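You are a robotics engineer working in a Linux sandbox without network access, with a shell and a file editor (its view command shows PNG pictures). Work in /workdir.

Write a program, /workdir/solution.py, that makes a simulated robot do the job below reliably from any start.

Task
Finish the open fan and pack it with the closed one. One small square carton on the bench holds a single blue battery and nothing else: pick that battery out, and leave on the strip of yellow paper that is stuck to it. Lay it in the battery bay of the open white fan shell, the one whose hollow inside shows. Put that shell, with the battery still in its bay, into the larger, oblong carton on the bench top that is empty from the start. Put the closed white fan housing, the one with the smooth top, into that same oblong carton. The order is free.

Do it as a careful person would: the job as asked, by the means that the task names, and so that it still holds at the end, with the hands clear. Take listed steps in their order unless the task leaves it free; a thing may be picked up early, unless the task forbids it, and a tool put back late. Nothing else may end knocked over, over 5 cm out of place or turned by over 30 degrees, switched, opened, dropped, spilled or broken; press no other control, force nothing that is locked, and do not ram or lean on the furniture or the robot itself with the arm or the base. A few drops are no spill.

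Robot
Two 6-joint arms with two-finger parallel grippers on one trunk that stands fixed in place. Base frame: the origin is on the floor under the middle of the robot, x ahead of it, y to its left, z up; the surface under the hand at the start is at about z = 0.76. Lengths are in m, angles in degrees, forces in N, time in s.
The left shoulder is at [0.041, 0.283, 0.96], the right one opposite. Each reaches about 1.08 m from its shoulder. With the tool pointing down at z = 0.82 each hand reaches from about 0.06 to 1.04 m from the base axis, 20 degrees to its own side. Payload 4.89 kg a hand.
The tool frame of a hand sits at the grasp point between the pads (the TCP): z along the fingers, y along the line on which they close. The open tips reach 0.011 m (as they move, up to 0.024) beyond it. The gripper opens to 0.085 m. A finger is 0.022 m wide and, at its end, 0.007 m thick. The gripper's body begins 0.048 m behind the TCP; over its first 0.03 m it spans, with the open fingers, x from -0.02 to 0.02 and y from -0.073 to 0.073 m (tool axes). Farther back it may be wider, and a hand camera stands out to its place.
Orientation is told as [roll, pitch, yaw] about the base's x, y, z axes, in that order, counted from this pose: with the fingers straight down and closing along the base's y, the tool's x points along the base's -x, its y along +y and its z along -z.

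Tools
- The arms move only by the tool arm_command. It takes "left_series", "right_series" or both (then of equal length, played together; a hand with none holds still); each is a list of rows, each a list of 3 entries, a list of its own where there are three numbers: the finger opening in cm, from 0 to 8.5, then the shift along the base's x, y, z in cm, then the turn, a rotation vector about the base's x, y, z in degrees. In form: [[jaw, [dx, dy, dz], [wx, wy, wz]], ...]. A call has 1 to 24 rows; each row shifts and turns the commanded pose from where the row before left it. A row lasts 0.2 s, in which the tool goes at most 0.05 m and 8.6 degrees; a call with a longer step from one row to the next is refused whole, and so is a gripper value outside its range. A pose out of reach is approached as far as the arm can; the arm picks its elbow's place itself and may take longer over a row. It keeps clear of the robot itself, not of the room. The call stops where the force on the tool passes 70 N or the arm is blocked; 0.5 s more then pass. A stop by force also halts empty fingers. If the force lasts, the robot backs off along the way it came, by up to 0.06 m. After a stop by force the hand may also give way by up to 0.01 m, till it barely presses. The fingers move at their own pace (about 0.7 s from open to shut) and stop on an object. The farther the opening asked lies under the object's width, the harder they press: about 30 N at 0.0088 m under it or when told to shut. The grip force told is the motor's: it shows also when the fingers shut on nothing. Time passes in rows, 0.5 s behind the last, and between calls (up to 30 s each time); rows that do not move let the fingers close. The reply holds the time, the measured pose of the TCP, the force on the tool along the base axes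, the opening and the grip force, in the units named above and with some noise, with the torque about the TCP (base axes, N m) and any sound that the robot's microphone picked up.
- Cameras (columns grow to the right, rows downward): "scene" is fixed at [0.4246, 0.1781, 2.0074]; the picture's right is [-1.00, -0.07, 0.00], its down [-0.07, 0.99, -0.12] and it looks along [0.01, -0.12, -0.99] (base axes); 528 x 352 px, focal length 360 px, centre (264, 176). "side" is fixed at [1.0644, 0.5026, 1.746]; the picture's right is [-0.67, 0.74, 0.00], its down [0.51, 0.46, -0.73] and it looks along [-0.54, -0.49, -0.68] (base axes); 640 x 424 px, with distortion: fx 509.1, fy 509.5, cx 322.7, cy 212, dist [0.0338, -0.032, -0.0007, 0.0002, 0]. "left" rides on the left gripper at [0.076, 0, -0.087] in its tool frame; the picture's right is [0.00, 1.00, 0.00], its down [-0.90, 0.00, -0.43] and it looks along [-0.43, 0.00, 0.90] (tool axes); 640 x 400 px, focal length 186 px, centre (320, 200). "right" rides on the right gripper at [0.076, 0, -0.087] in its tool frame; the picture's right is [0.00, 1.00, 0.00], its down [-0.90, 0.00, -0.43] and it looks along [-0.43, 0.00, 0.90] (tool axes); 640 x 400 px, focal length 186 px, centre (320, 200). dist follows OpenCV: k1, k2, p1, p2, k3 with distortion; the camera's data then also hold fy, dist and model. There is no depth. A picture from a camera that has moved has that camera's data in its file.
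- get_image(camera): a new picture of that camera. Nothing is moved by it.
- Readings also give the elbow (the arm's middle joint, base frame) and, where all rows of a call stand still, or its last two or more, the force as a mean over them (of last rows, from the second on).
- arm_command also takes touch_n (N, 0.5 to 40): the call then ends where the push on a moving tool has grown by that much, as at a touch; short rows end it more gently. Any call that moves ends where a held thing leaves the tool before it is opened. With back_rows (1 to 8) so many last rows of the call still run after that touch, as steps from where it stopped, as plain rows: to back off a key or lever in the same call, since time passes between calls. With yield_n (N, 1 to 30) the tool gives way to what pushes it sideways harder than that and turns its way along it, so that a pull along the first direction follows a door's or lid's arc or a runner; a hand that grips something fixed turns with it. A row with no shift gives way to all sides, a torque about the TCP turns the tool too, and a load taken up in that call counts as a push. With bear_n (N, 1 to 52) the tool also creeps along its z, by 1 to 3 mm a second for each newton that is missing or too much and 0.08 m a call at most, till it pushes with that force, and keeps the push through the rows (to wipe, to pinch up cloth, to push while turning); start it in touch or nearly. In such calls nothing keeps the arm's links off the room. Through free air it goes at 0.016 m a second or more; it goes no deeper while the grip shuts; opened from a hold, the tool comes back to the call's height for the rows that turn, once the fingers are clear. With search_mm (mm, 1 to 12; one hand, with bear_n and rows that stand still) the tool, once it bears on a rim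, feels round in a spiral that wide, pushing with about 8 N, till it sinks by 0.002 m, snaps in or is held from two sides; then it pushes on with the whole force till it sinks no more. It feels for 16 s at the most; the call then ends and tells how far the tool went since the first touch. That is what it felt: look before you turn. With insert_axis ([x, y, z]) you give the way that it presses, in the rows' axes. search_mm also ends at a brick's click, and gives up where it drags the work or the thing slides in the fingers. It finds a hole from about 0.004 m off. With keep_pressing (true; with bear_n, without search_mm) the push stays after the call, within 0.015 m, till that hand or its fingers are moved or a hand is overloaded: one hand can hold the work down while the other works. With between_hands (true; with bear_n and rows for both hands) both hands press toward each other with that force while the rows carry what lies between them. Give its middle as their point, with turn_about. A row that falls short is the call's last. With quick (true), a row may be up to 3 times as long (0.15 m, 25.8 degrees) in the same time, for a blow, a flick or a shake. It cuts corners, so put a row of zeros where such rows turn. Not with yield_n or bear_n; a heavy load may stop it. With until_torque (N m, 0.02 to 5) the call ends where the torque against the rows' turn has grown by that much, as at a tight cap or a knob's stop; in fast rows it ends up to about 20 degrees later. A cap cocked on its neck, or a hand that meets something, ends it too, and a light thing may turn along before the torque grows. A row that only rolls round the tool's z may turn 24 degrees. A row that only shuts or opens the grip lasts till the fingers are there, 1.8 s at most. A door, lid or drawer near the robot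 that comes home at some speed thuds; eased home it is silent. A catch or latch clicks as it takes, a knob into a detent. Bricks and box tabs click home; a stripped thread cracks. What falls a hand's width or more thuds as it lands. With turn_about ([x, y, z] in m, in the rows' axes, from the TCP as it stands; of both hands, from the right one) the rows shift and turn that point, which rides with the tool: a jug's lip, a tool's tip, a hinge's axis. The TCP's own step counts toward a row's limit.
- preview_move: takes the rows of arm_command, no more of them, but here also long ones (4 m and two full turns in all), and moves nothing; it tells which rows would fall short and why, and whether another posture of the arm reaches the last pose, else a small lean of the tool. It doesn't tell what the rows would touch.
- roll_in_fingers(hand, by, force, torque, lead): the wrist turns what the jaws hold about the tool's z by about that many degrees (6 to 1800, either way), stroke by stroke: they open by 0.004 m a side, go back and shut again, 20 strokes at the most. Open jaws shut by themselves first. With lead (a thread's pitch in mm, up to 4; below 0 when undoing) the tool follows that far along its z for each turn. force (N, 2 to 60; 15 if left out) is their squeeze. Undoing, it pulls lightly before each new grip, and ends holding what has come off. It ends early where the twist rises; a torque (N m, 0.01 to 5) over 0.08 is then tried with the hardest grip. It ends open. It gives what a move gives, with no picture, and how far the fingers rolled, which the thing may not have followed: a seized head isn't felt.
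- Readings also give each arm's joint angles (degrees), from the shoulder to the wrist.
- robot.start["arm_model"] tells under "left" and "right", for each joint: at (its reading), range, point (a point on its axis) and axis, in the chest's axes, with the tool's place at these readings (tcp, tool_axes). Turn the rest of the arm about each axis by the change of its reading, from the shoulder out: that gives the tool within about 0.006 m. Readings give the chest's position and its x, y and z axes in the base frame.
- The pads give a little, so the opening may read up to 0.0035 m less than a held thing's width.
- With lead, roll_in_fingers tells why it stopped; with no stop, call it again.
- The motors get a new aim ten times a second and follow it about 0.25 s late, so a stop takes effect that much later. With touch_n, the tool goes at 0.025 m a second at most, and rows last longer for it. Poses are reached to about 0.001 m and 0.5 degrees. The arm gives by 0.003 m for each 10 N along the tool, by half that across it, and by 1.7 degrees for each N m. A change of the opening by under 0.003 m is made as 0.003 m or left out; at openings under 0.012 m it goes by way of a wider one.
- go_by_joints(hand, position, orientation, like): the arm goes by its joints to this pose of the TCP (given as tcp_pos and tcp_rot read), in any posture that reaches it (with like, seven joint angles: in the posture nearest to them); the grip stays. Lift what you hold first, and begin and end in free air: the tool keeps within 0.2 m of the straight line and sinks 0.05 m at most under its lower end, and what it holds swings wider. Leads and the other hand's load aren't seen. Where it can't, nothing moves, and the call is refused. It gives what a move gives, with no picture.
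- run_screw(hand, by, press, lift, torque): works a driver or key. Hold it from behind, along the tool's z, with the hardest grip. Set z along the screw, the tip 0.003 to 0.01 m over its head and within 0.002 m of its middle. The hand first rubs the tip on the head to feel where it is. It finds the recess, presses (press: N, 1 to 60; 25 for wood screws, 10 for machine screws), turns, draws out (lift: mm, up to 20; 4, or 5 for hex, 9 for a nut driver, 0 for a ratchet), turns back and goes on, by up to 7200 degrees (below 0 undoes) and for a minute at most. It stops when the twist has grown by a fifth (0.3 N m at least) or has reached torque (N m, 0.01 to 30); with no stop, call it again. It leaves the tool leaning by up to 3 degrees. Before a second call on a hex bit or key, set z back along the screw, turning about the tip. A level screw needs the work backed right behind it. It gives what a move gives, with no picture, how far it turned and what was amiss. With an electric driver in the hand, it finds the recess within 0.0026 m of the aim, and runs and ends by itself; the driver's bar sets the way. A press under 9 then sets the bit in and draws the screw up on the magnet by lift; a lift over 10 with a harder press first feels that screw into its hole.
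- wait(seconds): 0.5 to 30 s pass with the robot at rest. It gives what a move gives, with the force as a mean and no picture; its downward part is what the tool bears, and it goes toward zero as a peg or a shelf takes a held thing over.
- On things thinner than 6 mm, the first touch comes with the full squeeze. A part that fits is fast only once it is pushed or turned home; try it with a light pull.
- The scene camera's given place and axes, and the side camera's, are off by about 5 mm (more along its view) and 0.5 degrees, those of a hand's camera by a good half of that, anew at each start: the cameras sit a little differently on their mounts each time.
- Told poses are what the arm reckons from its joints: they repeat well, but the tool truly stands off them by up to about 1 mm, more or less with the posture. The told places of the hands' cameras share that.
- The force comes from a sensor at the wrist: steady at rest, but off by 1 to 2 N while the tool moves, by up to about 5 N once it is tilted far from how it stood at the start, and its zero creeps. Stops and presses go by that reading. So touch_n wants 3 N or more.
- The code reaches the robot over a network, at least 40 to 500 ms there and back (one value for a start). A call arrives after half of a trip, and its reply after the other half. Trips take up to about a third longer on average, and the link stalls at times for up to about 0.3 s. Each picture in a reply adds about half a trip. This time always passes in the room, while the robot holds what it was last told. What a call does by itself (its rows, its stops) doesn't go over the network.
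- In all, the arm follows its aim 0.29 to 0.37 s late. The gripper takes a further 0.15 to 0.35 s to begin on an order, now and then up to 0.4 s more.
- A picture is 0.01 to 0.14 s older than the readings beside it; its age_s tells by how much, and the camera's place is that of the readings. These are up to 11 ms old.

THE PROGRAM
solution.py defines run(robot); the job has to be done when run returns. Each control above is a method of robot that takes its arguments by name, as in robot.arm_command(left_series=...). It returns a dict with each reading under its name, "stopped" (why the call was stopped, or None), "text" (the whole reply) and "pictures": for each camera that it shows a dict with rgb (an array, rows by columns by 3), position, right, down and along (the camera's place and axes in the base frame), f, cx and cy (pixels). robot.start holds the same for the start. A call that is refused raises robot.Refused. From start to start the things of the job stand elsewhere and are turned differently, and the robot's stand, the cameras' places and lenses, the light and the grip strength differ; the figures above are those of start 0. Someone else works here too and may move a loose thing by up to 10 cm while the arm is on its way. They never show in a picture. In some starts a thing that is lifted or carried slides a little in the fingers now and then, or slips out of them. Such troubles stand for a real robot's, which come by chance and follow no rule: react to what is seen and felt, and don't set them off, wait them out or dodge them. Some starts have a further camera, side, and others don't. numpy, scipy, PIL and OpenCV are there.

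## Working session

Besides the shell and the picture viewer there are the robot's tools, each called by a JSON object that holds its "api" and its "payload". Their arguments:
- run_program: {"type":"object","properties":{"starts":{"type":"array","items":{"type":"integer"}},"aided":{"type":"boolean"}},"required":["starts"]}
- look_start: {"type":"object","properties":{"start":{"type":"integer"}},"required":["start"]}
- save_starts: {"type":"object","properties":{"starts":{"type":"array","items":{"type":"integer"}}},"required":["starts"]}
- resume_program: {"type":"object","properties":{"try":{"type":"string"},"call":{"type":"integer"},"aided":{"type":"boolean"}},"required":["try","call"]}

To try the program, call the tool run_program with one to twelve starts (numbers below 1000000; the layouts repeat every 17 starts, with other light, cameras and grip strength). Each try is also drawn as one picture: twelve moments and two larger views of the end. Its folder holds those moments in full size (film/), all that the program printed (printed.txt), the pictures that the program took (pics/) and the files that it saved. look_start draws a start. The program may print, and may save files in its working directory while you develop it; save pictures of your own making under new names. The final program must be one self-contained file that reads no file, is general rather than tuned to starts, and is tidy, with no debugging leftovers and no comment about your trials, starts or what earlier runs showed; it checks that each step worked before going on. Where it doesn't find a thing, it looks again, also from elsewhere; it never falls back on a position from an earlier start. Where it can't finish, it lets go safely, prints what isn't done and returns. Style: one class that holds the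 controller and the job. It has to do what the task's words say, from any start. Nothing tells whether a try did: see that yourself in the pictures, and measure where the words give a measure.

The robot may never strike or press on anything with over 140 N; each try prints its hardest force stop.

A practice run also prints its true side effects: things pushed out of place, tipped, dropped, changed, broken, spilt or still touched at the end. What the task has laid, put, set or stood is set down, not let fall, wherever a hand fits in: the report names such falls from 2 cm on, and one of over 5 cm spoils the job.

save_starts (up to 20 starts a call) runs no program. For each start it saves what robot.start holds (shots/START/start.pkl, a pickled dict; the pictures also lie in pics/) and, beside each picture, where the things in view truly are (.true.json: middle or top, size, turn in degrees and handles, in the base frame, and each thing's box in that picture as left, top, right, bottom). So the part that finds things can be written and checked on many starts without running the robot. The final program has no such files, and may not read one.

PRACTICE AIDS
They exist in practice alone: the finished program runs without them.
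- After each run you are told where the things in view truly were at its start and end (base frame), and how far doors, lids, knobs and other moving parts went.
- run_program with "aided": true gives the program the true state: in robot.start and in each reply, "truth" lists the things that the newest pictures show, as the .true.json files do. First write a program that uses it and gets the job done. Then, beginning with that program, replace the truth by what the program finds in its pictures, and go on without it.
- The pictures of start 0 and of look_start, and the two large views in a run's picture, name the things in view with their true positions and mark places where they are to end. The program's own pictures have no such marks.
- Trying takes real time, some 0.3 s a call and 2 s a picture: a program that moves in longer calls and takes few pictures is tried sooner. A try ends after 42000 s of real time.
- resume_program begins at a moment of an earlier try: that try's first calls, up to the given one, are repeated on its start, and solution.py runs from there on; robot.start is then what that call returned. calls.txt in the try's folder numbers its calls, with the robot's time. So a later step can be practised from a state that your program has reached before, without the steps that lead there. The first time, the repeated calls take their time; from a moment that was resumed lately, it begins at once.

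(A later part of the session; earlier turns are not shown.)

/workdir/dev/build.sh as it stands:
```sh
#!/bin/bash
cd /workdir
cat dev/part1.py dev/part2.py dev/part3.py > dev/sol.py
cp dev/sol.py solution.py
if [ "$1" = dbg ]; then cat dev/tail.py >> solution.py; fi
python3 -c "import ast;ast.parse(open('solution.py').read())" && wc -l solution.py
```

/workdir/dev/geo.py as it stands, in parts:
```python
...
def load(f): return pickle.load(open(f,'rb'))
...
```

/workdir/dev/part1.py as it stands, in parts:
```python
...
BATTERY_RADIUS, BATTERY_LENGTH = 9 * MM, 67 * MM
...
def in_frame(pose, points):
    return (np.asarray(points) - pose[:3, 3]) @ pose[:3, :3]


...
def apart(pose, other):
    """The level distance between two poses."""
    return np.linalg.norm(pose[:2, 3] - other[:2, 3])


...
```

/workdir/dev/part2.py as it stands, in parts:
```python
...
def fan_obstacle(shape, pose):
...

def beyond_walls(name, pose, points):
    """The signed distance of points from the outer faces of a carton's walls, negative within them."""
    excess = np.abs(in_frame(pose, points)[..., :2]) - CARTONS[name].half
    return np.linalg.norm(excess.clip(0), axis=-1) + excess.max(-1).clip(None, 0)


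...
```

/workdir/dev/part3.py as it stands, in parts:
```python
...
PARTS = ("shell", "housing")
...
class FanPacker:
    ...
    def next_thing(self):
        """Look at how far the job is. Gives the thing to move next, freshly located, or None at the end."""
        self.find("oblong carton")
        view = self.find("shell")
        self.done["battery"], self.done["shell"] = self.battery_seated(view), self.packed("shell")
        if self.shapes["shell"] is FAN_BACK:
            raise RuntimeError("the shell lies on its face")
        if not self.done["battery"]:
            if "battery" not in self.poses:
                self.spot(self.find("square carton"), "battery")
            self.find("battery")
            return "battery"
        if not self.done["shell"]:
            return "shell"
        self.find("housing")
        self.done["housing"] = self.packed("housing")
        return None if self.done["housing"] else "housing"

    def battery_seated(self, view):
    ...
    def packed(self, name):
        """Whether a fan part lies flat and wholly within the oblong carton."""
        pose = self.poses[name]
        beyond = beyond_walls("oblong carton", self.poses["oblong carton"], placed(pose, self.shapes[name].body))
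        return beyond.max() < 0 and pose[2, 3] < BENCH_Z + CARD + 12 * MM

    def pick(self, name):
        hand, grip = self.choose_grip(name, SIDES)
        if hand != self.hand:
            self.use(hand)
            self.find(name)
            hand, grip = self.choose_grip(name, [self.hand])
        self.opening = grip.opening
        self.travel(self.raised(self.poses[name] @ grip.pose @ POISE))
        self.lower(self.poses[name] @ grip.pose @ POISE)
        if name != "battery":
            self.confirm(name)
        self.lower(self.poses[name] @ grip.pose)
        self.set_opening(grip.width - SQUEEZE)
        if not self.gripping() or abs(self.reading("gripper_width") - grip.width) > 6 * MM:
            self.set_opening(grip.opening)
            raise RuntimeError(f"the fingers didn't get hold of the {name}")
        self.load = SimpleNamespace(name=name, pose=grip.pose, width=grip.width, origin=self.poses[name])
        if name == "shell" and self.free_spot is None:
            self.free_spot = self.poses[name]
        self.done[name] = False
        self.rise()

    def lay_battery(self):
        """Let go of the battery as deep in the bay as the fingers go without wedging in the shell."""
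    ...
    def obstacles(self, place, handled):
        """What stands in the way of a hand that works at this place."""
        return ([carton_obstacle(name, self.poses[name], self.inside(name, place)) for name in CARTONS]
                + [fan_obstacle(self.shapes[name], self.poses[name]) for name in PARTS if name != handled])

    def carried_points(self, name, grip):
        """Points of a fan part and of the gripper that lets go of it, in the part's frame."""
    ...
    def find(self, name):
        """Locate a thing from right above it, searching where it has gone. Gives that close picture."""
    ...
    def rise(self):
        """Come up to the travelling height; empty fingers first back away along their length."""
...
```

```bash
cd /workdir/dev && python3 - <<'E'
s=open('part2.py').read()
s=s.replace('''def beyond_walls(name''','''def battery_obstacle(pose):
    def distance(points):
        local = in_frame(pose, points)
        return np.maximum(np.abs(local[..., 0]) - BATTERY_LENGTH / 2,
                          np.linalg.norm(local[..., 1:], axis=-1) - BATTERY_RADIUS)
    return distance


def beyond_walls(name''')
open('part2.py','w').write(s)
s=open('part3.py').read()
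s=s.replace('''                + [fan_obstacle(self.shapes[name], self.poses[name]) for name in PARTS if name != handled])
''','''                + [fan_obstacle(self.shapes[name], self.poses[name]) for name in PARTS if name != handled]
                + [battery_obstacle(pose) for pose in self.other_batteries if apart(pose, place) < 0.15])
''')
s=s.replace('''        if not self.done["shell"]:
            return "shell"
        self.find("housing")
        self.done["housing"] = self.packed("housing")
        return None if self.done["housing"] else "housing"
''','''        if not self.done["shell"] or "shell" in self.fallen:
            return "shell"
        self.find("housing")
        self.done["housing"] = self.packed("housing")
        return "housing" if not self.done["housing"] or "housing" in self.fallen else None
''')
s=s.replace('''        self.done[name] = False
        self.rise()
''','''        self.done[name] = False
        self.fallen.discard(name)
        self.rise()
''')
open('part3.py','w').write(s)
E
./build.sh dbg
```

```text
1132 solution.py
```

{"api": "run_program", "payload": {"starts": [6,1,2,4,7,9,11,12], "aided": true}}

```text
start 6: the program ran to its end; ended at 327 s after 126 calls; force stops 0; side effects: none; picture: runs/011_start6/film.png
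truly, at the start (base frame, m): taped coiled-lead battery middle [0.401, -0.24, 0.774], turned 0.0 degrees; battery bay top [0.42, -0.01, 0.762], turned 0.0 degrees; fan shell middle [0.427, -0.016, 0.773], turned 0.0 degrees; torn carton middle [0.523, 0.377, 0.797], turned 86.0 degrees; closed fan housing middle [0.772, -0.137, 0.771], turned 92.0 degrees; battery lead middle [0.589, -0.269, 0.763]; battery middle [0.585, -0.12, 0.769], turned -96.0 degrees; small carton middle [0.385, -0.205, 0.798], turned -88.0 degrees; battery lead middle [0.584, -0.537, 0.762]; release sheet middle [0.44, -0.503, 0.76], its own corners [[0.392, -0.4, 0.76], [0.351, -0.575, 0.761], [0.488, -0.606, 0.762], [0.528, -0.431, 0.76]], 100% lying open; fan wheel middle [0.497, -0.01, 0.772], turned to 0.0 degrees (shut 0.0, open 360.0); battery middle [0.491, -0.543, 0.769], turned -5.0 degrees; battery middle [0.494, -0.572, 0.769], turned 6.0 degrees; fan wheel middle [0.764, -0.068, 0.77], turned to 0.1 degrees (shut 0.0, open 360.0); battery lead middle [0.545, -0.633, 0.762]
truly, at the end (base frame, m): taped coiled-lead battery middle [0.56, 0.394, 0.776], turned -64.0 degrees; battery bay top [0.563, 0.386, 0.766], turned -64.0 degrees; fan shell middle [0.561, 0.377, 0.777], turned -64.0 degrees; torn carton middle [0.523, 0.377, 0.797], turned 86.0 degrees; closed fan housing middle [0.485, 0.37, 0.777], turned -50.0 degrees
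truly, parts that move: fan wheel turns from 0 (shut) to 360 (open) degrees: 0 at the start, 0 to 0 on the way, -0 at the end; fan wheel turns from 0 (shut) to 360 (open) degrees: 0.1 at the start, 0.1 to 0.1 on the way, 0.1 at the end; fan wheel turns from 0 (shut) to 360 (open) degrees: 0 at the start, -1 to 2.4 on the way, -1 at the end; fan wheel turns from 0 (shut) to 360 (open) degrees: -0 at the start, -0 to -0 on the way, -0 at the end; fan wheel turns from 0 (shut) to 360 (open) degrees: 1 at the start, 1 to 1 on the way, 1 at the end; fan wheel turns from 0 (shut) to 360 (open) degrees: 2.4 at the start, 2.4 to 2.4 on the way, 2.4 at the end; fan wheel turns from 0 (shut) to 360 (open) degrees: -1 at the start, -1 to -1 on the way, -1 at the end; fan wheel turns from 0 (shut) to 360 (open) degrees: -1.5 at the start, -1.5 to -1.5 on the way, -1.5 at the end
Setback: the housing slipped out of the fingers.
Setback: the housing slipped out of the fingers.
Done: the fan is finished and packed.

start 1: the program ran to its end; ended at 167 s after 83 calls; force stops 0; side effects: none; picture: runs/011_start1/film.png
truly, at the start (base frame, m): taped coiled-lead battery middle [0.401, -0.24, 0.774], turned 0.0 degrees; battery bay top [0.42, -0.01, 0.762], turned 0.0 degrees; fan shell middle [0.427, -0.016, 0.773], turned 0.0 degrees; torn carton middle [0.486, 0.206, 0.797], turned -173.0 degrees; closed fan housing middle [0.688, -0.148, 0.772], turned 57.0 degrees; fan wheel middle [0.497, -0.01, 0.772], turned to 0.0 degrees (shut 0.0, open 360.0); small carton middle [0.385, -0.205, 0.798], turned -88.0 degrees; battery lead middle [0.589, -0.269, 0.763]; battery middle [0.585, -0.12, 0.769], turned -96.0 degrees; fan wheel middle [0.721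, -0.087, 0.771], turned to -0.0 degrees (shut 0.0, open 360.0)
truly, at the end (base frame, m): taped coiled-lead battery middle [0.45, 0.315, 0.776], turned 35.0 degrees; battery bay top [0.45, 0.316, 0.766], turned 36.0 degrees; fan shell middle [0.459, 0.316, 0.777], turned 36.0 degrees; torn carton middle [0.465, 0.281, 0.797], turned -174.0 degrees; closed fan housing middle [0.472, 0.242, 0.777], turned -144.0 degrees
truly, parts that move: fan wheel turns from 0 (shut) to 360 (open) degrees: 0 at the start, 0 to 0 on the way, -0 at the end; fan wheel turns from 0 (shut) to 360 (open) degrees: -0 at the start, -0 to -0 on the way, -0 at the end; fan wheel turns from 0 (shut) to 360 (open) degrees: 0 at the start, 0 to 0 on the way, -0 at the end; fan wheel turns from 0 (shut) to 360 (open) degrees: 0.1 at the start, 0.1 to 0.1 on the way, 0.1 at the end; fan wheel turns from 0 (shut) to 360 (open) degrees: 0.1 at the start, 0.1 to 0.1 on the way, 0.1 at the end; fan wheel turns from 0 (shut) to 360 (open) degrees: -0.7 at the start, -0.7 to -0.7 on the way, -0.7 at the end; fan wheel turns from 0 (shut) to 360 (open) degrees: 0 at the start, 0 to 0 on the way, 0 at the end; fan wheel turns from 0 (shut) to 360 (open) degrees: -1.4 at the start, -1.4 to -1.4 on the way, -1.4 at the end
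Done: the fan is finished and packed.

start 2: the program ran to its end; ended at 184 s after 85 calls; force stops 0; side effects: none; picture: runs/011_start2/film.png
truly, at the start (base frame, m): taped coiled-lead battery middle [0.401, -0.24, 0.774], turned 0.0 degrees; battery bay top [0.42, -0.01, 0.762], turned 0.0 degrees; fan shell middle [0.427, -0.016, 0.773], turned 0.0 degrees; torn carton middle [0.425, 0.295, 0.797], turned 142.0 degrees; closed fan housing middle [0.695, -0.522, 0.772], turned -116.0 degrees; fan wheel middle [0.497, -0.01, 0.772], turned to 0.0 degrees (shut 0.0, open 360.0); battery lead middle [0.589, -0.269, 0.763]; battery middle [0.491, -0.543, 0.769], turned -5.0 degrees; release sheet middle [0.44, -0.503, 0.76], its own corners [[0.392, -0.4, 0.76], [0.351, -0.575, 0.761], [0.488, -0.606, 0.762], [0.528, -0.431, 0.76]], 100% lying open; battery lead middle [0.584, -0.537, 0.762]; battery middle [0.585, -0.12, 0.769], turned -96.0 degrees; battery middle [0.494, -0.572, 0.769], turned 6.0 degrees; small carton middle [0.385, -0.205, 0.798], turned -88.0 degrees; fan wheel middle [0.67, -0.587, 0.771], turned to 0.0 degrees (shut 0.0, open 360.0); battery lead middle [0.545, -0.633, 0.762]
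truly, at the end (base frame, m): taped coiled-lead battery middle [0.438, 0.336, 0.776], turned -7.0 degrees; battery bay top [0.44, 0.334, 0.766], turned -8.0 degrees; fan shell middle [0.446, 0.327, 0.777], turned -8.0 degrees; torn carton middle [0.425, 0.295, 0.797], turned 142.0 degrees; closed fan housing middle [0.404, 0.265, 0.777], turned 172.0 degrees
truly, parts that move: fan wheel turns from 0 (shut) to 360 (open) degrees: 0 at the start, 0 to 0 on the way, 0 at the end; fan wheel turns from 0 (shut) to 360 (open) degrees: 0 at the start, 0 to 0 on the way, 0 at the end; fan wheel turns from 0 (shut) to 360 (open) degrees: 0 at the start, 0 to 0.8 on the way, 0.8 at the end; fan wheel turns from 0 (shut) to 360 (open) degrees: 1.7 at the start, 1.7 to 1.7 on the way, 1.7 at the end; fan wheel turns from 0 (shut) to 360 (open) degrees: 0.1 at the start, 0.1 to 0.1 on the way, 0.1 at the end; fan wheel turns from 0 (shut) to 360 (open) degrees: 1.7 at the start, 1.7 to 1.7 on the way, 1.7 at the end; fan wheel turns from 0 (shut) to 360 (open) degrees: 1.7 at the start, 1.7 to 1.7 on the way, 1.7 at the end; fan wheel turns from 0 (shut) to 360 (open) degrees: 1.7 at the start, 1.7 to 1.7 on the way, 1.7 at the end
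Done: the fan is finished and packed.

start 4: the program ran to its end; ended at 179 s after 83 calls; force stops 0; side effects: none; picture: runs/011_start4/film.png
truly, at the start (base frame, m): taped coiled-lead battery middle [0.402, -0.24, 0.774], turned 0.0 degrees; battery bay top [0.421, -0.01, 0.762], turned 0.0 degrees; fan shell middle [0.428, -0.016, 0.773], turned 0.0 degrees; torn carton middle [0.37, 0.349, 0.797], turned 72.0 degrees; closed fan housing middle [0.805, -0.165, 0.772], turned -3.0 degrees; battery middle [0.585, -0.12, 0.769], turned -96.0 degrees; small carton middle [0.385, -0.205, 0.798], turned -88.0 degrees; battery lead middle [0.589, -0.269, 0.763]; fan wheel middle [0.497, -0.01, 0.772], turned to 0.0 degrees (shut 0.0, open 360.0); parts bin middle [0.539, 0.58, 0.793], turned -90.0 degrees; release sheet middle [0.44, -0.503, 0.76], its own corners [[0.392, -0.4, 0.76], [0.352, -0.575, 0.761], [0.488, -0.606, 0.762], [0.528, -0.431, 0.76]], 100% lying open
truly, at the end (base frame, m): taped coiled-lead battery middle [0.409, 0.35, 0.776], turned -78.0 degrees; battery bay top [0.41, 0.349, 0.766], turned -78.0 degrees; fan shell middle [0.406, 0.341, 0.777], turned -78.0 degrees; torn carton middle [0.37, 0.349, 0.797], turned 72.0 degrees; closed fan housing middle [0.333, 0.358, 0.777], turned 101.0 degrees
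truly, parts that move: fan wheel turns from 0 (shut) to 360 (open) degrees: 0 at the start, -0.2 to 0.4 on the way, 0.3 at the end; fan wheel turns from 0 (shut) to 360 (open) degrees: 0 at the start, 0 to 0 on the way, 0 at the end; fan wheel turns from 0 (shut) to 360 (open) degrees: -0 at the start, -0 to -0 on the way, -0 at the end; fan wheel turns from 0 (shut) to 360 (open) degrees: 0.2 at the start, 0.2 to 0.2 on the way, 0.2 at the end; fan wheel turns from 0 (shut) to 360 (open) degrees: 0.4 at the start, 0.4 to 0.4 on the way, 0.4 at the end; fan wheel turns from 0 (shut) to 360 (open) degrees: 0.1 at the start, 0.1 to 0.1 on the way, 0.1 at the end; fan wheel turns from 0 (shut) to 360 (open) degrees: 0.1 at the start, 0.1 to 0.1 on the way, 0.1 at the end; fan wheel turns from 0 (shut) to 360 (open) degrees: 0.1 at the start, 0.1 to 0.1 on the way, 0.1 at the end
Done: the fan is finished and packed.

start 7: the program ran to its end; ended at 200 s after 84 calls; force stops 0; side effects: none; picture: runs/011_start7/film.png
truly, at the start (base frame, m): taped coiled-lead battery middle [0.401, -0.29, 0.774], turned 0.0 degrees; battery bay top [0.42, -0.06, 0.762], turned 0.0 degrees; fan shell middle [0.427, -0.066, 0.773], turned 0.0 degrees; torn carton middle [0.346, 0.169, 0.797], turned -17.0 degrees; closed fan housing middle [0.804, -0.647, 0.772], turned -44.0 degrees; fan wheel middle [0.497, -0.06, 0.772], turned to 0.0 degrees (shut 0.0, open 360.0); release sheet middle [0.44, -0.553, 0.76], its own corners [[0.392, -0.45, 0.76], [0.351, -0.625, 0.761], [0.488, -0.656, 0.762], [0.528, -0.481, 0.76]], 100% lying open; battery middle [0.491, -0.593, 0.769], turned -5.0 degrees; battery middle [0.494, -0.622, 0.769], turned 6.0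 degrees; battery lead middle [0.584, -0.587, 0.762]; battery middle [0.585, -0.17, 0.769], turned -96.0 degrees; small carton middle [0.385, -0.255, 0.798], turned -88.0 degrees; battery lead middle [0.589, -0.319, 0.763]; battery lead middle [0.545, -0.683, 0.762]; release sheet middle [0.393, -0.712, 0.76], its own corners [[0.358, -0.597, 0.76], [0.299, -0.788, 0.76], [0.428, -0.827, 0.76], [0.487, -0.636, 0.76]], 100% lying open
truly, at the end (base frame, m): taped coiled-lead battery middle [0.344, 0.207, 0.776], turned 13.0 degrees; battery bay top [0.345, 0.21, 0.766], turned 13.0 degrees; fan shell middle [0.353, 0.206, 0.777], turned 13.0 degrees; torn carton middle [0.346, 0.169, 0.797], turned -17.0 degrees; closed fan housing middle [0.338, 0.132, 0.777], turned -167.0 degrees
truly, parts that move: fan wheel turns from 0 (shut) to 360 (open) degrees: 0 at the start, -1.2 to 0.2 on the way, -1.2 at the end; fan wheel turns from 0 (shut) to 360 (open) degrees: -2.1 at the start, -2.1 to -2.1 on the way, -2.1 at the end; fan wheel turns from 0 (shut) to 360 (open) degrees: 0.2 at the start, 0.2 to 0.2 on the way, 0.2 at the end; fan wheel turns from 0 (shut) to 360 (open) degrees: -2.1 at the start, -2.1 to -2.1 on the way, -2.1 at the end; fan wheel turns from 0 (shut) to 360 (open) degrees: -2.1 at the start, -2.1 to -2.1 on the way, -2.1 at the end; fan wheel turns from 0 (shut) to 360 (open) degrees: -2.1 at the start, -2.1 to -2.1 on the way, -2.1 at the end
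Done: the fan is finished and packed.

start 9: the program ran to its end; ended at 200 s after 88 calls; force stops 0; side effects: none; picture: runs/011_start9/film.png
truly, at the start (base frame, m): taped coiled-lead battery middle [0.352, -0.24, 0.774], turned 0.0 degrees; battery bay top [0.371, -0.01, 0.762], turned 0.0 degrees; fan shell middle [0.378, -0.016, 0.773], turned 0.0 degrees; torn carton middle [0.349, 0.335, 0.797], turned 69.0 degrees; closed fan housing middle [0.756, -0.514, 0.772], turned -155.0 degrees; fan wheel middle [0.447, -0.01, 0.772], turned to 0.0 degrees (shut 0.0, open 360.0); battery lead middle [0.534, -0.537, 0.762]; fan wheel middle [0.695, -0.548, 0.771], turned to 0.0 degrees (shut 0.0, open 360.0); battery middle [0.535, -0.12, 0.769], turned -96.0 degrees; battery middle [0.441, -0.543, 0.769], turned -5.0 degrees; battery lead middle [0.539, -0.269, 0.763]; battery middle [0.444, -0.572, 0.769], turned 6.0 degrees; release sheet middle [0.39, -0.503, 0.76], its own corners [[0.342, -0.4, 0.76], [0.302, -0.575, 0.761], [0.438, -0.606, 0.762], [0.478, -0.431, 0.76]], 100% lying open; battery lead middle [0.496, -0.633, 0.762]
truly, at the end (base frame, m): taped coiled-lead battery middle [0.387, 0.332, 0.776], turned -81.0 degrees; battery bay top [0.389, 0.332, 0.766], turned -81.0 degrees; fan shell middle [0.385, 0.324, 0.777], turned -81.0 degrees; torn carton middle [0.349, 0.335, 0.797], turned 69.0 degrees; closed fan housing middle [0.313, 0.345, 0.777], turned 98.0 degrees
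truly, parts that move: fan wheel turns from 0 (shut) to 360 (open) degrees: 0 at the start, 0 to 0 on the way, 0 at the end; fan wheel turns from 0 (shut) to 360 (open) degrees: 0 at the start, 0 to 0 on the way, 0 at the end; fan wheel turns from 0 (shut) to 360 (open) degrees: 0 at the start, -0.2 to 0.9 on the way, -0.2 at the end; fan wheel turns from 0 (shut) to 360 (open) degrees: -1.1 at the start, -1.1 to -1.1 on the way, -1.1 at the end; fan wheel turns from 0 (shut) to 360 (open) degrees: 0.9 at the start, 0.9 to 0.9 on the way, 0.9 at the end; fan wheel turns from 0 (shut) to 360 (open) degrees: -2.1 at the start, -2.1 to -2.1 on the way, -2.1 at the end; fan wheel turns from 0 (shut) to 360 (open) degrees: -2.1 at the start, -2.1 to -2.1 on the way, -2.1 at the end; fan wheel turns from 0 (shut) to 360 (open) degrees: -2.1 at the start, -2.1 to -2.1 on the way, -2.1 at the end
Done: the fan is finished and packed.

start 11: the program ran to its end; ended at 183 s after 85 calls; force stops 0; side effects: none; picture: runs/011_start11/film.png
truly, at the start (base frame, m): taped coiled-lead battery middle [0.401, -0.29, 0.774], turned 0.0 degrees; battery bay top [0.42, -0.06, 0.762], turned 0.0 degrees; fan shell middle [0.427, -0.066, 0.773], turned 0.0 degrees; torn carton middle [0.355, 0.202, 0.797], turned 44.0 degrees; closed fan housing middle [0.806, -0.461, 0.771], turned 110.0 degrees; fan wheel middle [0.497, -0.06, 0.772], turned to 0.0 degrees (shut 0.0, open 360.0); battery middle [0.585, -0.17, 0.769], turned -96.0 degrees; fan wheel middle [0.777, -0.397, 0.77], turned to -0.0 degrees (shut 0.0, open 360.0); battery lead middle [0.584, -0.587, 0.762]; battery lead middle [0.589, -0.319, 0.763]; battery middle [0.491, -0.593, 0.769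], turned -5.0 degrees; battery middle [0.494, -0.622, 0.769], turned 6.0 degrees; release sheet middle [0.44, -0.553, 0.76], its own corners [[0.392, -0.45, 0.76], [0.351, -0.625, 0.761], [0.488, -0.656, 0.762], [0.528, -0.481, 0.76]], 100% lying open; battery lead middle [0.545, -0.683, 0.762]; small carton middle [0.385, -0.255, 0.798], turned -88.0 degrees
truly, at the end (base frame, m): taped coiled-lead battery middle [0.32, 0.22, 0.776], turned 73.0 degrees; battery bay top [0.321, 0.221, 0.766], turned 73.0 degrees; fan shell middle [0.328, 0.226, 0.777], turned 73.0 degrees; torn carton middle [0.355, 0.202, 0.797], turned 44.0 degrees; closed fan housing middle [0.382, 0.175, 0.777], turned -107.0 degrees
truly, parts that move: fan wheel turns from 0 (shut) to 360 (open) degrees: 0 at the start, 0 to 0 on the way, 0 at the end; fan wheel turns from 0 (shut) to 360 (open) degrees: -0 at the start, -0 to -0 on the way, -0 at the end; fan wheel turns from 0 (shut) to 360 (open) degrees: -0 at the start, -0.6 to -0 on the way, -0.5 at the end; fan wheel turns from 0 (shut) to 360 (open) degrees: -0.8 at the start, -0.8 to -0.8 on the way, -0.8 at the end; fan wheel turns from 0 (shut) to 360 (open) degrees: -0.6 at the start, -0.6 to -0.6 on the way, -0.6 at the end; fan wheel turns from 0 (shut) to 360 (open) degrees: -0.8 at the start, -0.8 to -0.8 on the way, -0.8 at the end; fan wheel turns from 0 (shut) to 360 (open) degrees: -0.8 at the start, -0.8 to -0.8 on the way, -0.8 at the end; fan wheel turns from 0 (shut) to 360 (open) degrees: -0.8 at the start, -0.8 to -0.8 on the way, -0.8 at the end
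Done: the fan is finished and packed.

start 12: the program ran to its end; ended at 173 s after 81 calls; force stops 0; side effects: none; picture: runs/011_start12/film.png
truly, at the start (base frame, m): taped coiled-lead battery middle [0.402, -0.29, 0.774], turned 0.0 degrees; battery bay top [0.421, -0.06, 0.762], turned 0.0 degrees; fan shell middle [0.428, -0.066, 0.773], turned 0.0 degrees; torn carton middle [0.426, 0.231, 0.797], turned -107.0 degrees; closed fan housing middle [0.806, -0.359, 0.772], turned 8.0 degrees; small carton middle [0.385, -0.255, 0.798], turned -88.0 degrees; battery lead middle [0.589, -0.319, 0.763]; release sheet middle [0.44, -0.553, 0.76], its own corners [[0.392, -0.45, 0.76], [0.352, -0.625, 0.761], [0.488, -0.656, 0.762], [0.528, -0.481, 0.76]], 100% lying open; battery middle [0.491, -0.593, 0.769], turned -5.0 degrees; battery middle [0.585, -0.17, 0.769], turned -96.0 degrees; fan wheel middle [0.497, -0.06, 0.772], turned to 0.0 degrees (shut 0.0, open 360.0); battery middle [0.494, -0.622, 0.769], turned 6.0 degrees; battery lead middle [0.584, -0.587, 0.762]; battery lead middle [0.546, -0.683, 0.762]
truly, at the end (base frame, m): taped coiled-lead battery middle [0.465, 0.233, 0.776], turned -77.0 degrees; battery bay top [0.466, 0.231, 0.766], turned -77.0 degrees; fan shell middle [0.462, 0.223, 0.777], turned -77.0 degrees; torn carton middle [0.426, 0.231, 0.797], turned -107.0 degrees; closed fan housing middle [0.39, 0.239, 0.777], turned 103.0 degrees
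truly, parts that move: fan wheel turns from 0 (shut) to 360 (open) degrees: 0 at the start, 0 to 0.7 on the way, 0.1 at the end; fan wheel turns from 0 (shut) to 360 (open) degrees: 0.1 at the start, 0.1 to 0.1 on the way, 0.1 at the end; fan wheel turns from 0 (shut) to 360 (open) degrees: 0.7 at the start, 0.7 to 0.7 on the way, 0.7 at the end; fan wheel turns from 0 (shut) to 360 (open) degrees: 0 at the start, 0 to 0 on the way, 0 at the end; fan wheel turns from 0 (shut) to 360 (open) degrees: 0 at the start, 0 to 0 on the way, 0 at the end; fan wheel turns from 0 (shut) to 360 (open) degrees: 0 at the start, 0 to 0 on the way, 0 at the end; fan wheel turns from 0 (shut) to 360 (open) degrees: 0 at the start, 0 to 0 on the way, 0 at the end
Done: the fan is finished and packed.
```

```bash
cd /workdir; sed -n '/GRIP housing/,$p' runs/011_start6/log.txt | cut -c1-190 | head -70; grep -h "SETBACK\|seated True\|PLACE" runs/011_start{1,2,4,7,9,11,12}/log.txt | cut -c1-110 | awk '/PLACE/{print}' | cut -c1-90
```

```text
 68 169.1 GRIP housing left [10.0 0.0 26.7 | 0.0 0.0 180.0] open 72 w 51.9 room 53.4
 72 183.4 LOOK 22 left [768.1 -134.8 814.4 | -0.2 -0.1 -87.8]
 72 183.4    spot housing [767.3 -144.7 760.0 | 0.0 0.0 92.1] ERR(-0.6 -0.7 2.0 0.1) tilt 0
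 74 188.8 JAW 43.9 -> 50.8 22.2N [767.2 -134.2 787.3 | 0.1 0.3 -87.8] [0.3, 0.3, 0.8]
 75 191.4 STOP stopped in row 7 (left hand): the held thing left the tool [767.2 -134.1 889.6 | 0.1 0.3 -87.8] [0.6, 0.5, -0.1] 0.0409 0.0
 75 191.4 SETBACK the housing slipped out of the fingers
 77 196.1 LOOK 23 left [537.9 376.0 969.8 | -0.1 0.2 -4.4]
 77 196.1    spot oblong carton [524.1 377.1 760.0 | 0.0 0.0 175.5] ERR(-1.1 -0.2 0.0 -0.5) tilt 0
 79 200.2 LOOK 24 left [582.1 348.7 890.2 | -0.2 -0.2 -64.6]
 79 200.2    spot shell [564.1 385.6 764.0 | 0.0 0.0 -64.4] ERR(0.5 0.9 0.0 -0.4) tilt 0
 79 200.2    seated True [-10.3 0.8 10.0 | 0.0 0.0 -179.9]
 82 209.0 LOOK 25 left [766.3 -104.0 890.6 | 0.1 0.0 92.3]
 82 209.0    spot housing [768.9 -133.8 760.0 | 0.0 0.0 84.4] ERR(-0.4 -1.3 2.0 0.4) tilt 0
 82 209.0 GRIP housing left [10.0 0.0 26.7 | 0.0 0.0 180.0] open 72 w 51.9 room 53.4
 86 223.6 LOOK 26 left [769.4 -123.4 813.4 | 0.1 0.0 -95.7]
 86 223.6    spot housing [768.1 -133.9 760.0 | 0.0 0.0 84.4] ERR(-0.5 -0.6 2.0 0.4) tilt 0
 88 229.7 JAW 43.9 -> 50.8 22.2N [769.1 -124.4 787.6 | 0.1 -0.0 -95.2] [-0.1, 0.1, 0.6]
 89 232.3 STOP stopped in row 7 (left hand): the held thing left the tool [769.5 -124.8 889.8 | 0.2 0.0 -95.2] [0.5, 0.6, 0.7] 0.0409 0.1
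 89 232.3 SETBACK the housing slipped out of the fingers
 91 236.9 LOOK 27 left [538.8 376.5 970.5 | -0.1 0.0 -4.6]
 91 236.9    spot oblong carton [524.0 377.0 760.0 | 0.0 0.0 175.5] ERR(-1.0 -0.1 0.0 -0.5) tilt 0
 93 241.2 LOOK 28 left [581.5 349.3 890.3 | 0.0 -0.1 -64.3]
 93 241.2    spot shell [563.9 385.7 764.0 | 0.0 0.0 -64.3] ERR(0.4 0.7 0.0 -0.3) tilt 0
 93 241.2    seated True [-10.3 0.8 10.0 | 0.0 0.0 180.0]
 96 249.6 LOOK 29 left [772.0 -94.3 889.1 | 0.2 -0.3 85.0]
 96 249.6    spot housing/BACK [836.8 -131.0 760.0 | 0.0 0.0 79.3] ERR(-2.2 0.1 2.0 0.3) tilt 180
 98 253.1 LOOK 30 left [810.9 -70.1 890.5 | 0.1 0.5 79.1]
 98 253.1    spot housing/BACK [837.1 -131.2 760.0 | 0.0 0.0 79.1] ERR(-2.3 -0.2 2.0 0.1) tilt 180
 98 253.1 GRIP housing right [10.0 0.0 22.7 | 0.0 0.0 0.0] open 72 w 51.9 room 53.4
102 268.3 LOOK 31 right [844.9 -91.4 890.6 | 0.3 0.0 78.7]
102 268.3    spot housing/BACK [836.8 -130.9 760.0 | 0.0 0.0 79.0] ERR(-2.1 0.0 2.0 0.0) tilt 180
102 268.3 GRIP housing right [10.0 0.0 22.7 | 0.0 0.0 0.0] open 72 w 51.9 room 53.4
105 275.8 LOOK 32 right [838.3 -121.2 811.0 | -0.3 -0.2 79.2]
105 275.8    spot housing/BACK [835.9 -130.1 758.9 | 3.1 3.0 79.3] ERR(-1.5 1.1 0.9 0.3) tilt 180
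107 281.8 JAW 43.9 -> 51.1 21.5N [839.4 -119.1 781.2 | 3.2 2.8 79.3] [-0.6, 0.3, 2.7]
111 292.1 LOOK 33 right [480.9 368.1 885.4 | 0.1 0.1 -49.7] load [-6.5 1.8 -19.4 | 0.0 -0.4 -0.0]  ERR(0.1 1.1 4.0 0.3) tilt 177
111 292.1    spot oblong carton [524.2 377.6 760.0 | 0.0 0.0 175.7] ERR(-1.2 -0.7 0.0 -0.3) tilt 0
111 292.1    spot shell NO
111 292.1 PLACE [49.1 4.9 4.0 | 0.0 0.0 134.8] room 8.6 reach True goal [477.8 370.2 783.3 | -0.0 0.4 -49.4]
114 302.1 STOP stopped in row 4 (right hand): TOUCH [477.5 370.3 788.3 | 0.1 0.2 -49.7] [-0.5, -0.7, 0.4] 0.0497 18.9
115 304.4 JAW 56.9 -> 57.7 0.2N [477.5 370.3 788.3 | 0.1 0.2 -49.7] [-0.3, -0.4, -0.2]
119 311.1 LOOK 34 right [505.7 332.5 969.3 | -0.3 -0.1 -94.0]
119 311.1    spot oblong carton [524.2 377.0 760.0 | 0.0 0.0 175.8] ERR(-1.2 -0.1 0.0 -0.2) tilt 0
121 314.1 LOOK 35 right [564.2 324.5 889.3 | -0.2 0.2 -64.4]
121 314.1    spot shell [564.0 386.3 764.0 | 0.0 0.0 -64.0] ERR(-0.1 1.1 0.0 0.0) tilt 0
121 314.1    seated True [-10.0 1.2 10.0 | 0.0 0.0 -179.8]
123 316.5 LOOK 36 right [500.6 346.1 890.4 | 0.3 -0.2 -49.8]
123 316.5    spot housing/BACK [477.0 373.3 764.0 | 0.0 0.0 -49.7] ERR(-0.8 1.7 0.0 0.3) tilt 180
126 326.8 END real 398 True True True
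 46  86.6 PLACE [38.5 10.9 4.0 | 0.0 0.0 -60.0] room 10.6 reach True goal [459.2 323.1 792
 68 137.3 PLACE [-39.6 -11.8 4.0 | 0.0 0.0 120.0] room 9.9 reach True goal [473.7 236.7 78
 48 100.2 PLACE [38.5 10.9 4.0 | 0.0 0.0 -60.0] room 11.0 reach True goal [450.9 330.9 791
 70 152.2 PLACE [-37.9 -10.8 4.0 | 0.0 0.0 120.0] room 11.5 reach True goal [406.1 259.3 7
 46  94.6 PLACE [-38.5 -10.9 4.0 | 0.0 0.0 120.0] room 11.0 reach True goal [412.3 337.2 7
 68 147.4 PLACE [39.9 10.5 4.0 | 0.0 0.0 -60.8] room 10.6 reach True goal [327.4 359.9 793
 48 109.1 PLACE [38.0 11.7 4.0 | 0.0 0.0 -60.0] room 10.3 reach True goal [355.5 211.4 791
 70 165.9 PLACE [-37.9 -10.8 4.0 | 0.0 0.0 120.0] room 11.5 reach True goal [337.0 126.2 7
 49 105.3 PLACE [-38.5 -10.9 4.0 | 0.0 0.0 120.0] room 11.0 reach True goal [390.1 321.7 7
 73 169.2 PLACE [38.5 10.9 4.0 | 0.0 0.0 -60.0] room 10.9 reach True goal [307.0 348.8 794
 48 102.0 PLACE [38.0 11.7 4.0 | 0.0 0.0 -60.0] room 10.5 reach True goal [324.5 231.5 791
 70 152.3 PLACE [-38.5 -10.9 4.0 | 0.0 0.0 120.0] room 10.6 reach True goal [387.8 171.2 7
 44  89.8 PLACE [-38.5 -10.9 4.0 | 0.0 0.0 120.0] room 11.0 reach True goal [467.7 220.7 7
 66 142.0 PLACE [38.5 10.9 4.0 | 0.0 0.0 -60.0] room 10.7 reach True goal [384.8 238.5 793
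```

```bash
cd /workdir && sed -n '/GRIP battery/,/GRIP shell/p' runs/011_start6/log.txt | cut -c1-170; for r in runs/011_start* runs/010_start*; do echo $r $(grep "seated True" $r/log.txt | sed -n '1p;$p' | cut -c25-); done; python3 - <<'E'
import json,glob
for t in json.load(open(glob.glob('/workdir/shots/0/pics/*scene.true.json')[0] if glob.glob('/workdir/shots/0/pics/*scene.true.json') else glob.glob('/workdir/shots/0/**/*.true.json',recursive=True)[0])):
    if isinstance(t,dict) and ('bay' in t['name'] or 'taped' in t['name']): print(t)
E
```

```text
 19  47.5 GRIP battery right [-0.0 -3.4 19.1 | -10.0 0.0 180.0] open 28 w 18.0 room 12.3
 23  58.7 JAW 10.0 -> 18.9 31.6N [400.4 -236.5 792.8 | -10.0 -0.3 0.0] [-0.8, -1.2, -0.4]
 26  64.2 LOOK 9 right [461.6 -9.7 889.7 | -0.1 0.2 0.6] load [0.7 -0.0 -19.4 | -10.0 0.0 180.0]  ERR(0.3 0.3 -0.7 -0.4) tilt 9
 26  64.2    spot shell [421.8 -9.9 760.0 | 0.0 0.0 0.2] ERR(1.7 0.4 0.0 0.2) tilt 0
 29  70.2 LOOK 10 right [418.2 -9.6 823.3 | 0.0 0.0 0.2] load [0.7 0.0 -19.4 | -10.0 -2.8 -179.5]  ERR(-0.1 -0.6 -0.1 0.7) tilt 9
 29  70.2    spot shell [422.2 -9.6 760.0 | 0.0 0.0 0.2] ERR(2.1 0.7 0.0 0.2) tilt 0
 31  75.3 JAW 23.0 -> 23.1 0.1N [417.9 -9.6 803.5 | 0.2 -3.0 -0.3] [-0.2, -0.6, -0.1]
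 35  83.5 LOOK 11 right [504.8 332.1 969.6 | -0.2 0.0 -94.1]
 35  83.5    spot oblong carton [524.6 377.6 760.0 | 0.0 0.0 175.8] ERR(-1.5 -0.7 0.0 -0.2) tilt 0
 37  89.0 LOOK 12 right [463.0 -8.4 890.4 | 0.4 0.0 0.2]
 37  89.0    spot shell [421.4 -9.8 760.0 | 0.0 0.0 0.2] ERR(1.3 0.5 0.0 0.2) tilt 0
 37  89.0    seated True [-1.0 0.3 10.0 | 0.0 0.0 0.3]
 37  89.0 GRIP shell left [10.0 0.0 26.7 | 0.0 0.0 0.0] open 72 w 51.9 room 31.9
runs/011_start1 [-0.7 -0.8 10.0 | 0.0 0.0 178.3] [-0.9 -1.1 10.0 | 0.0 0.0 -1.6]
runs/011_start11 [-2.5 0.5 10.0 | 0.0 0.0 -180.0] [-2.6 0.1 10.0 | 0.0 0.0 -0.2]
runs/011_start12 [-3.0 0.2 10.0 | 0.0 0.0 -0.1] [-3.5 -0.2 10.0 | 0.0 0.0 179.8]
runs/011_start2 [-3.5 2.9 10.0 | 0.0 0.0 0.1] [-3.3 2.9 10.0 | 0.0 0.0 -180.0]
runs/011_start4 [-2.4 0.1 10.0 | 0.0 0.0 0.1] [-2.8 -0.3 10.0 | 0.0 0.0 179.6]
runs/011_start6 [-1.0 0.3 10.0 | 0.0 0.0 0.3] [-10.0 1.2 10.0 | 0.0 0.0 -179.8]
runs/011_start7 [-1.6 -2.7 10.0 | 0.0 0.0 180.0] [-1.7 -2.7 10.0 | 0.0 0.0 0.4]
runs/011_start9 [-1.2 -2.4 10.0 | 0.0 0.0 180.0] [-1.9 -2.2 10.0 | 0.0 0.0 -179.7]
runs/010_start10 [-2.1 0.7 10.0 | 0.0 0.0 179.7] [-3.8 -0.7 10.0 | 0.0 0.0 -179.0]
runs/010_start13 [-1.1 -1.1 10.0 | 0.0 0.0 179.3] [-1.2 -0.7 10.0 | 0.0 0.0 179.4]
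runs/010_start3 [-1.3 -0.8 10.0 | 0.0 0.0 179.3] [-2.0 -0.5 10.0 | 0.0 0.0 178.8]
runs/010_start5 [-2.0 -1.4 10.0 | 0.0 0.0 0.9] [-2.8 -1.6 10.0 | 0.0 0.0 -179.5]
runs/010_start6 [-1.0 -3.1 10.0 | 0.0 0.0 0.3] [-1.8 -2.6 10.0 | 0.0 0.0 -179.4]
runs/010_start8 [-2.7 -1.7 10.0 | 0.0 0.0 -0.3] [-3.3 -1.2 10.0 | 0.0 0.0 -0.4]
```

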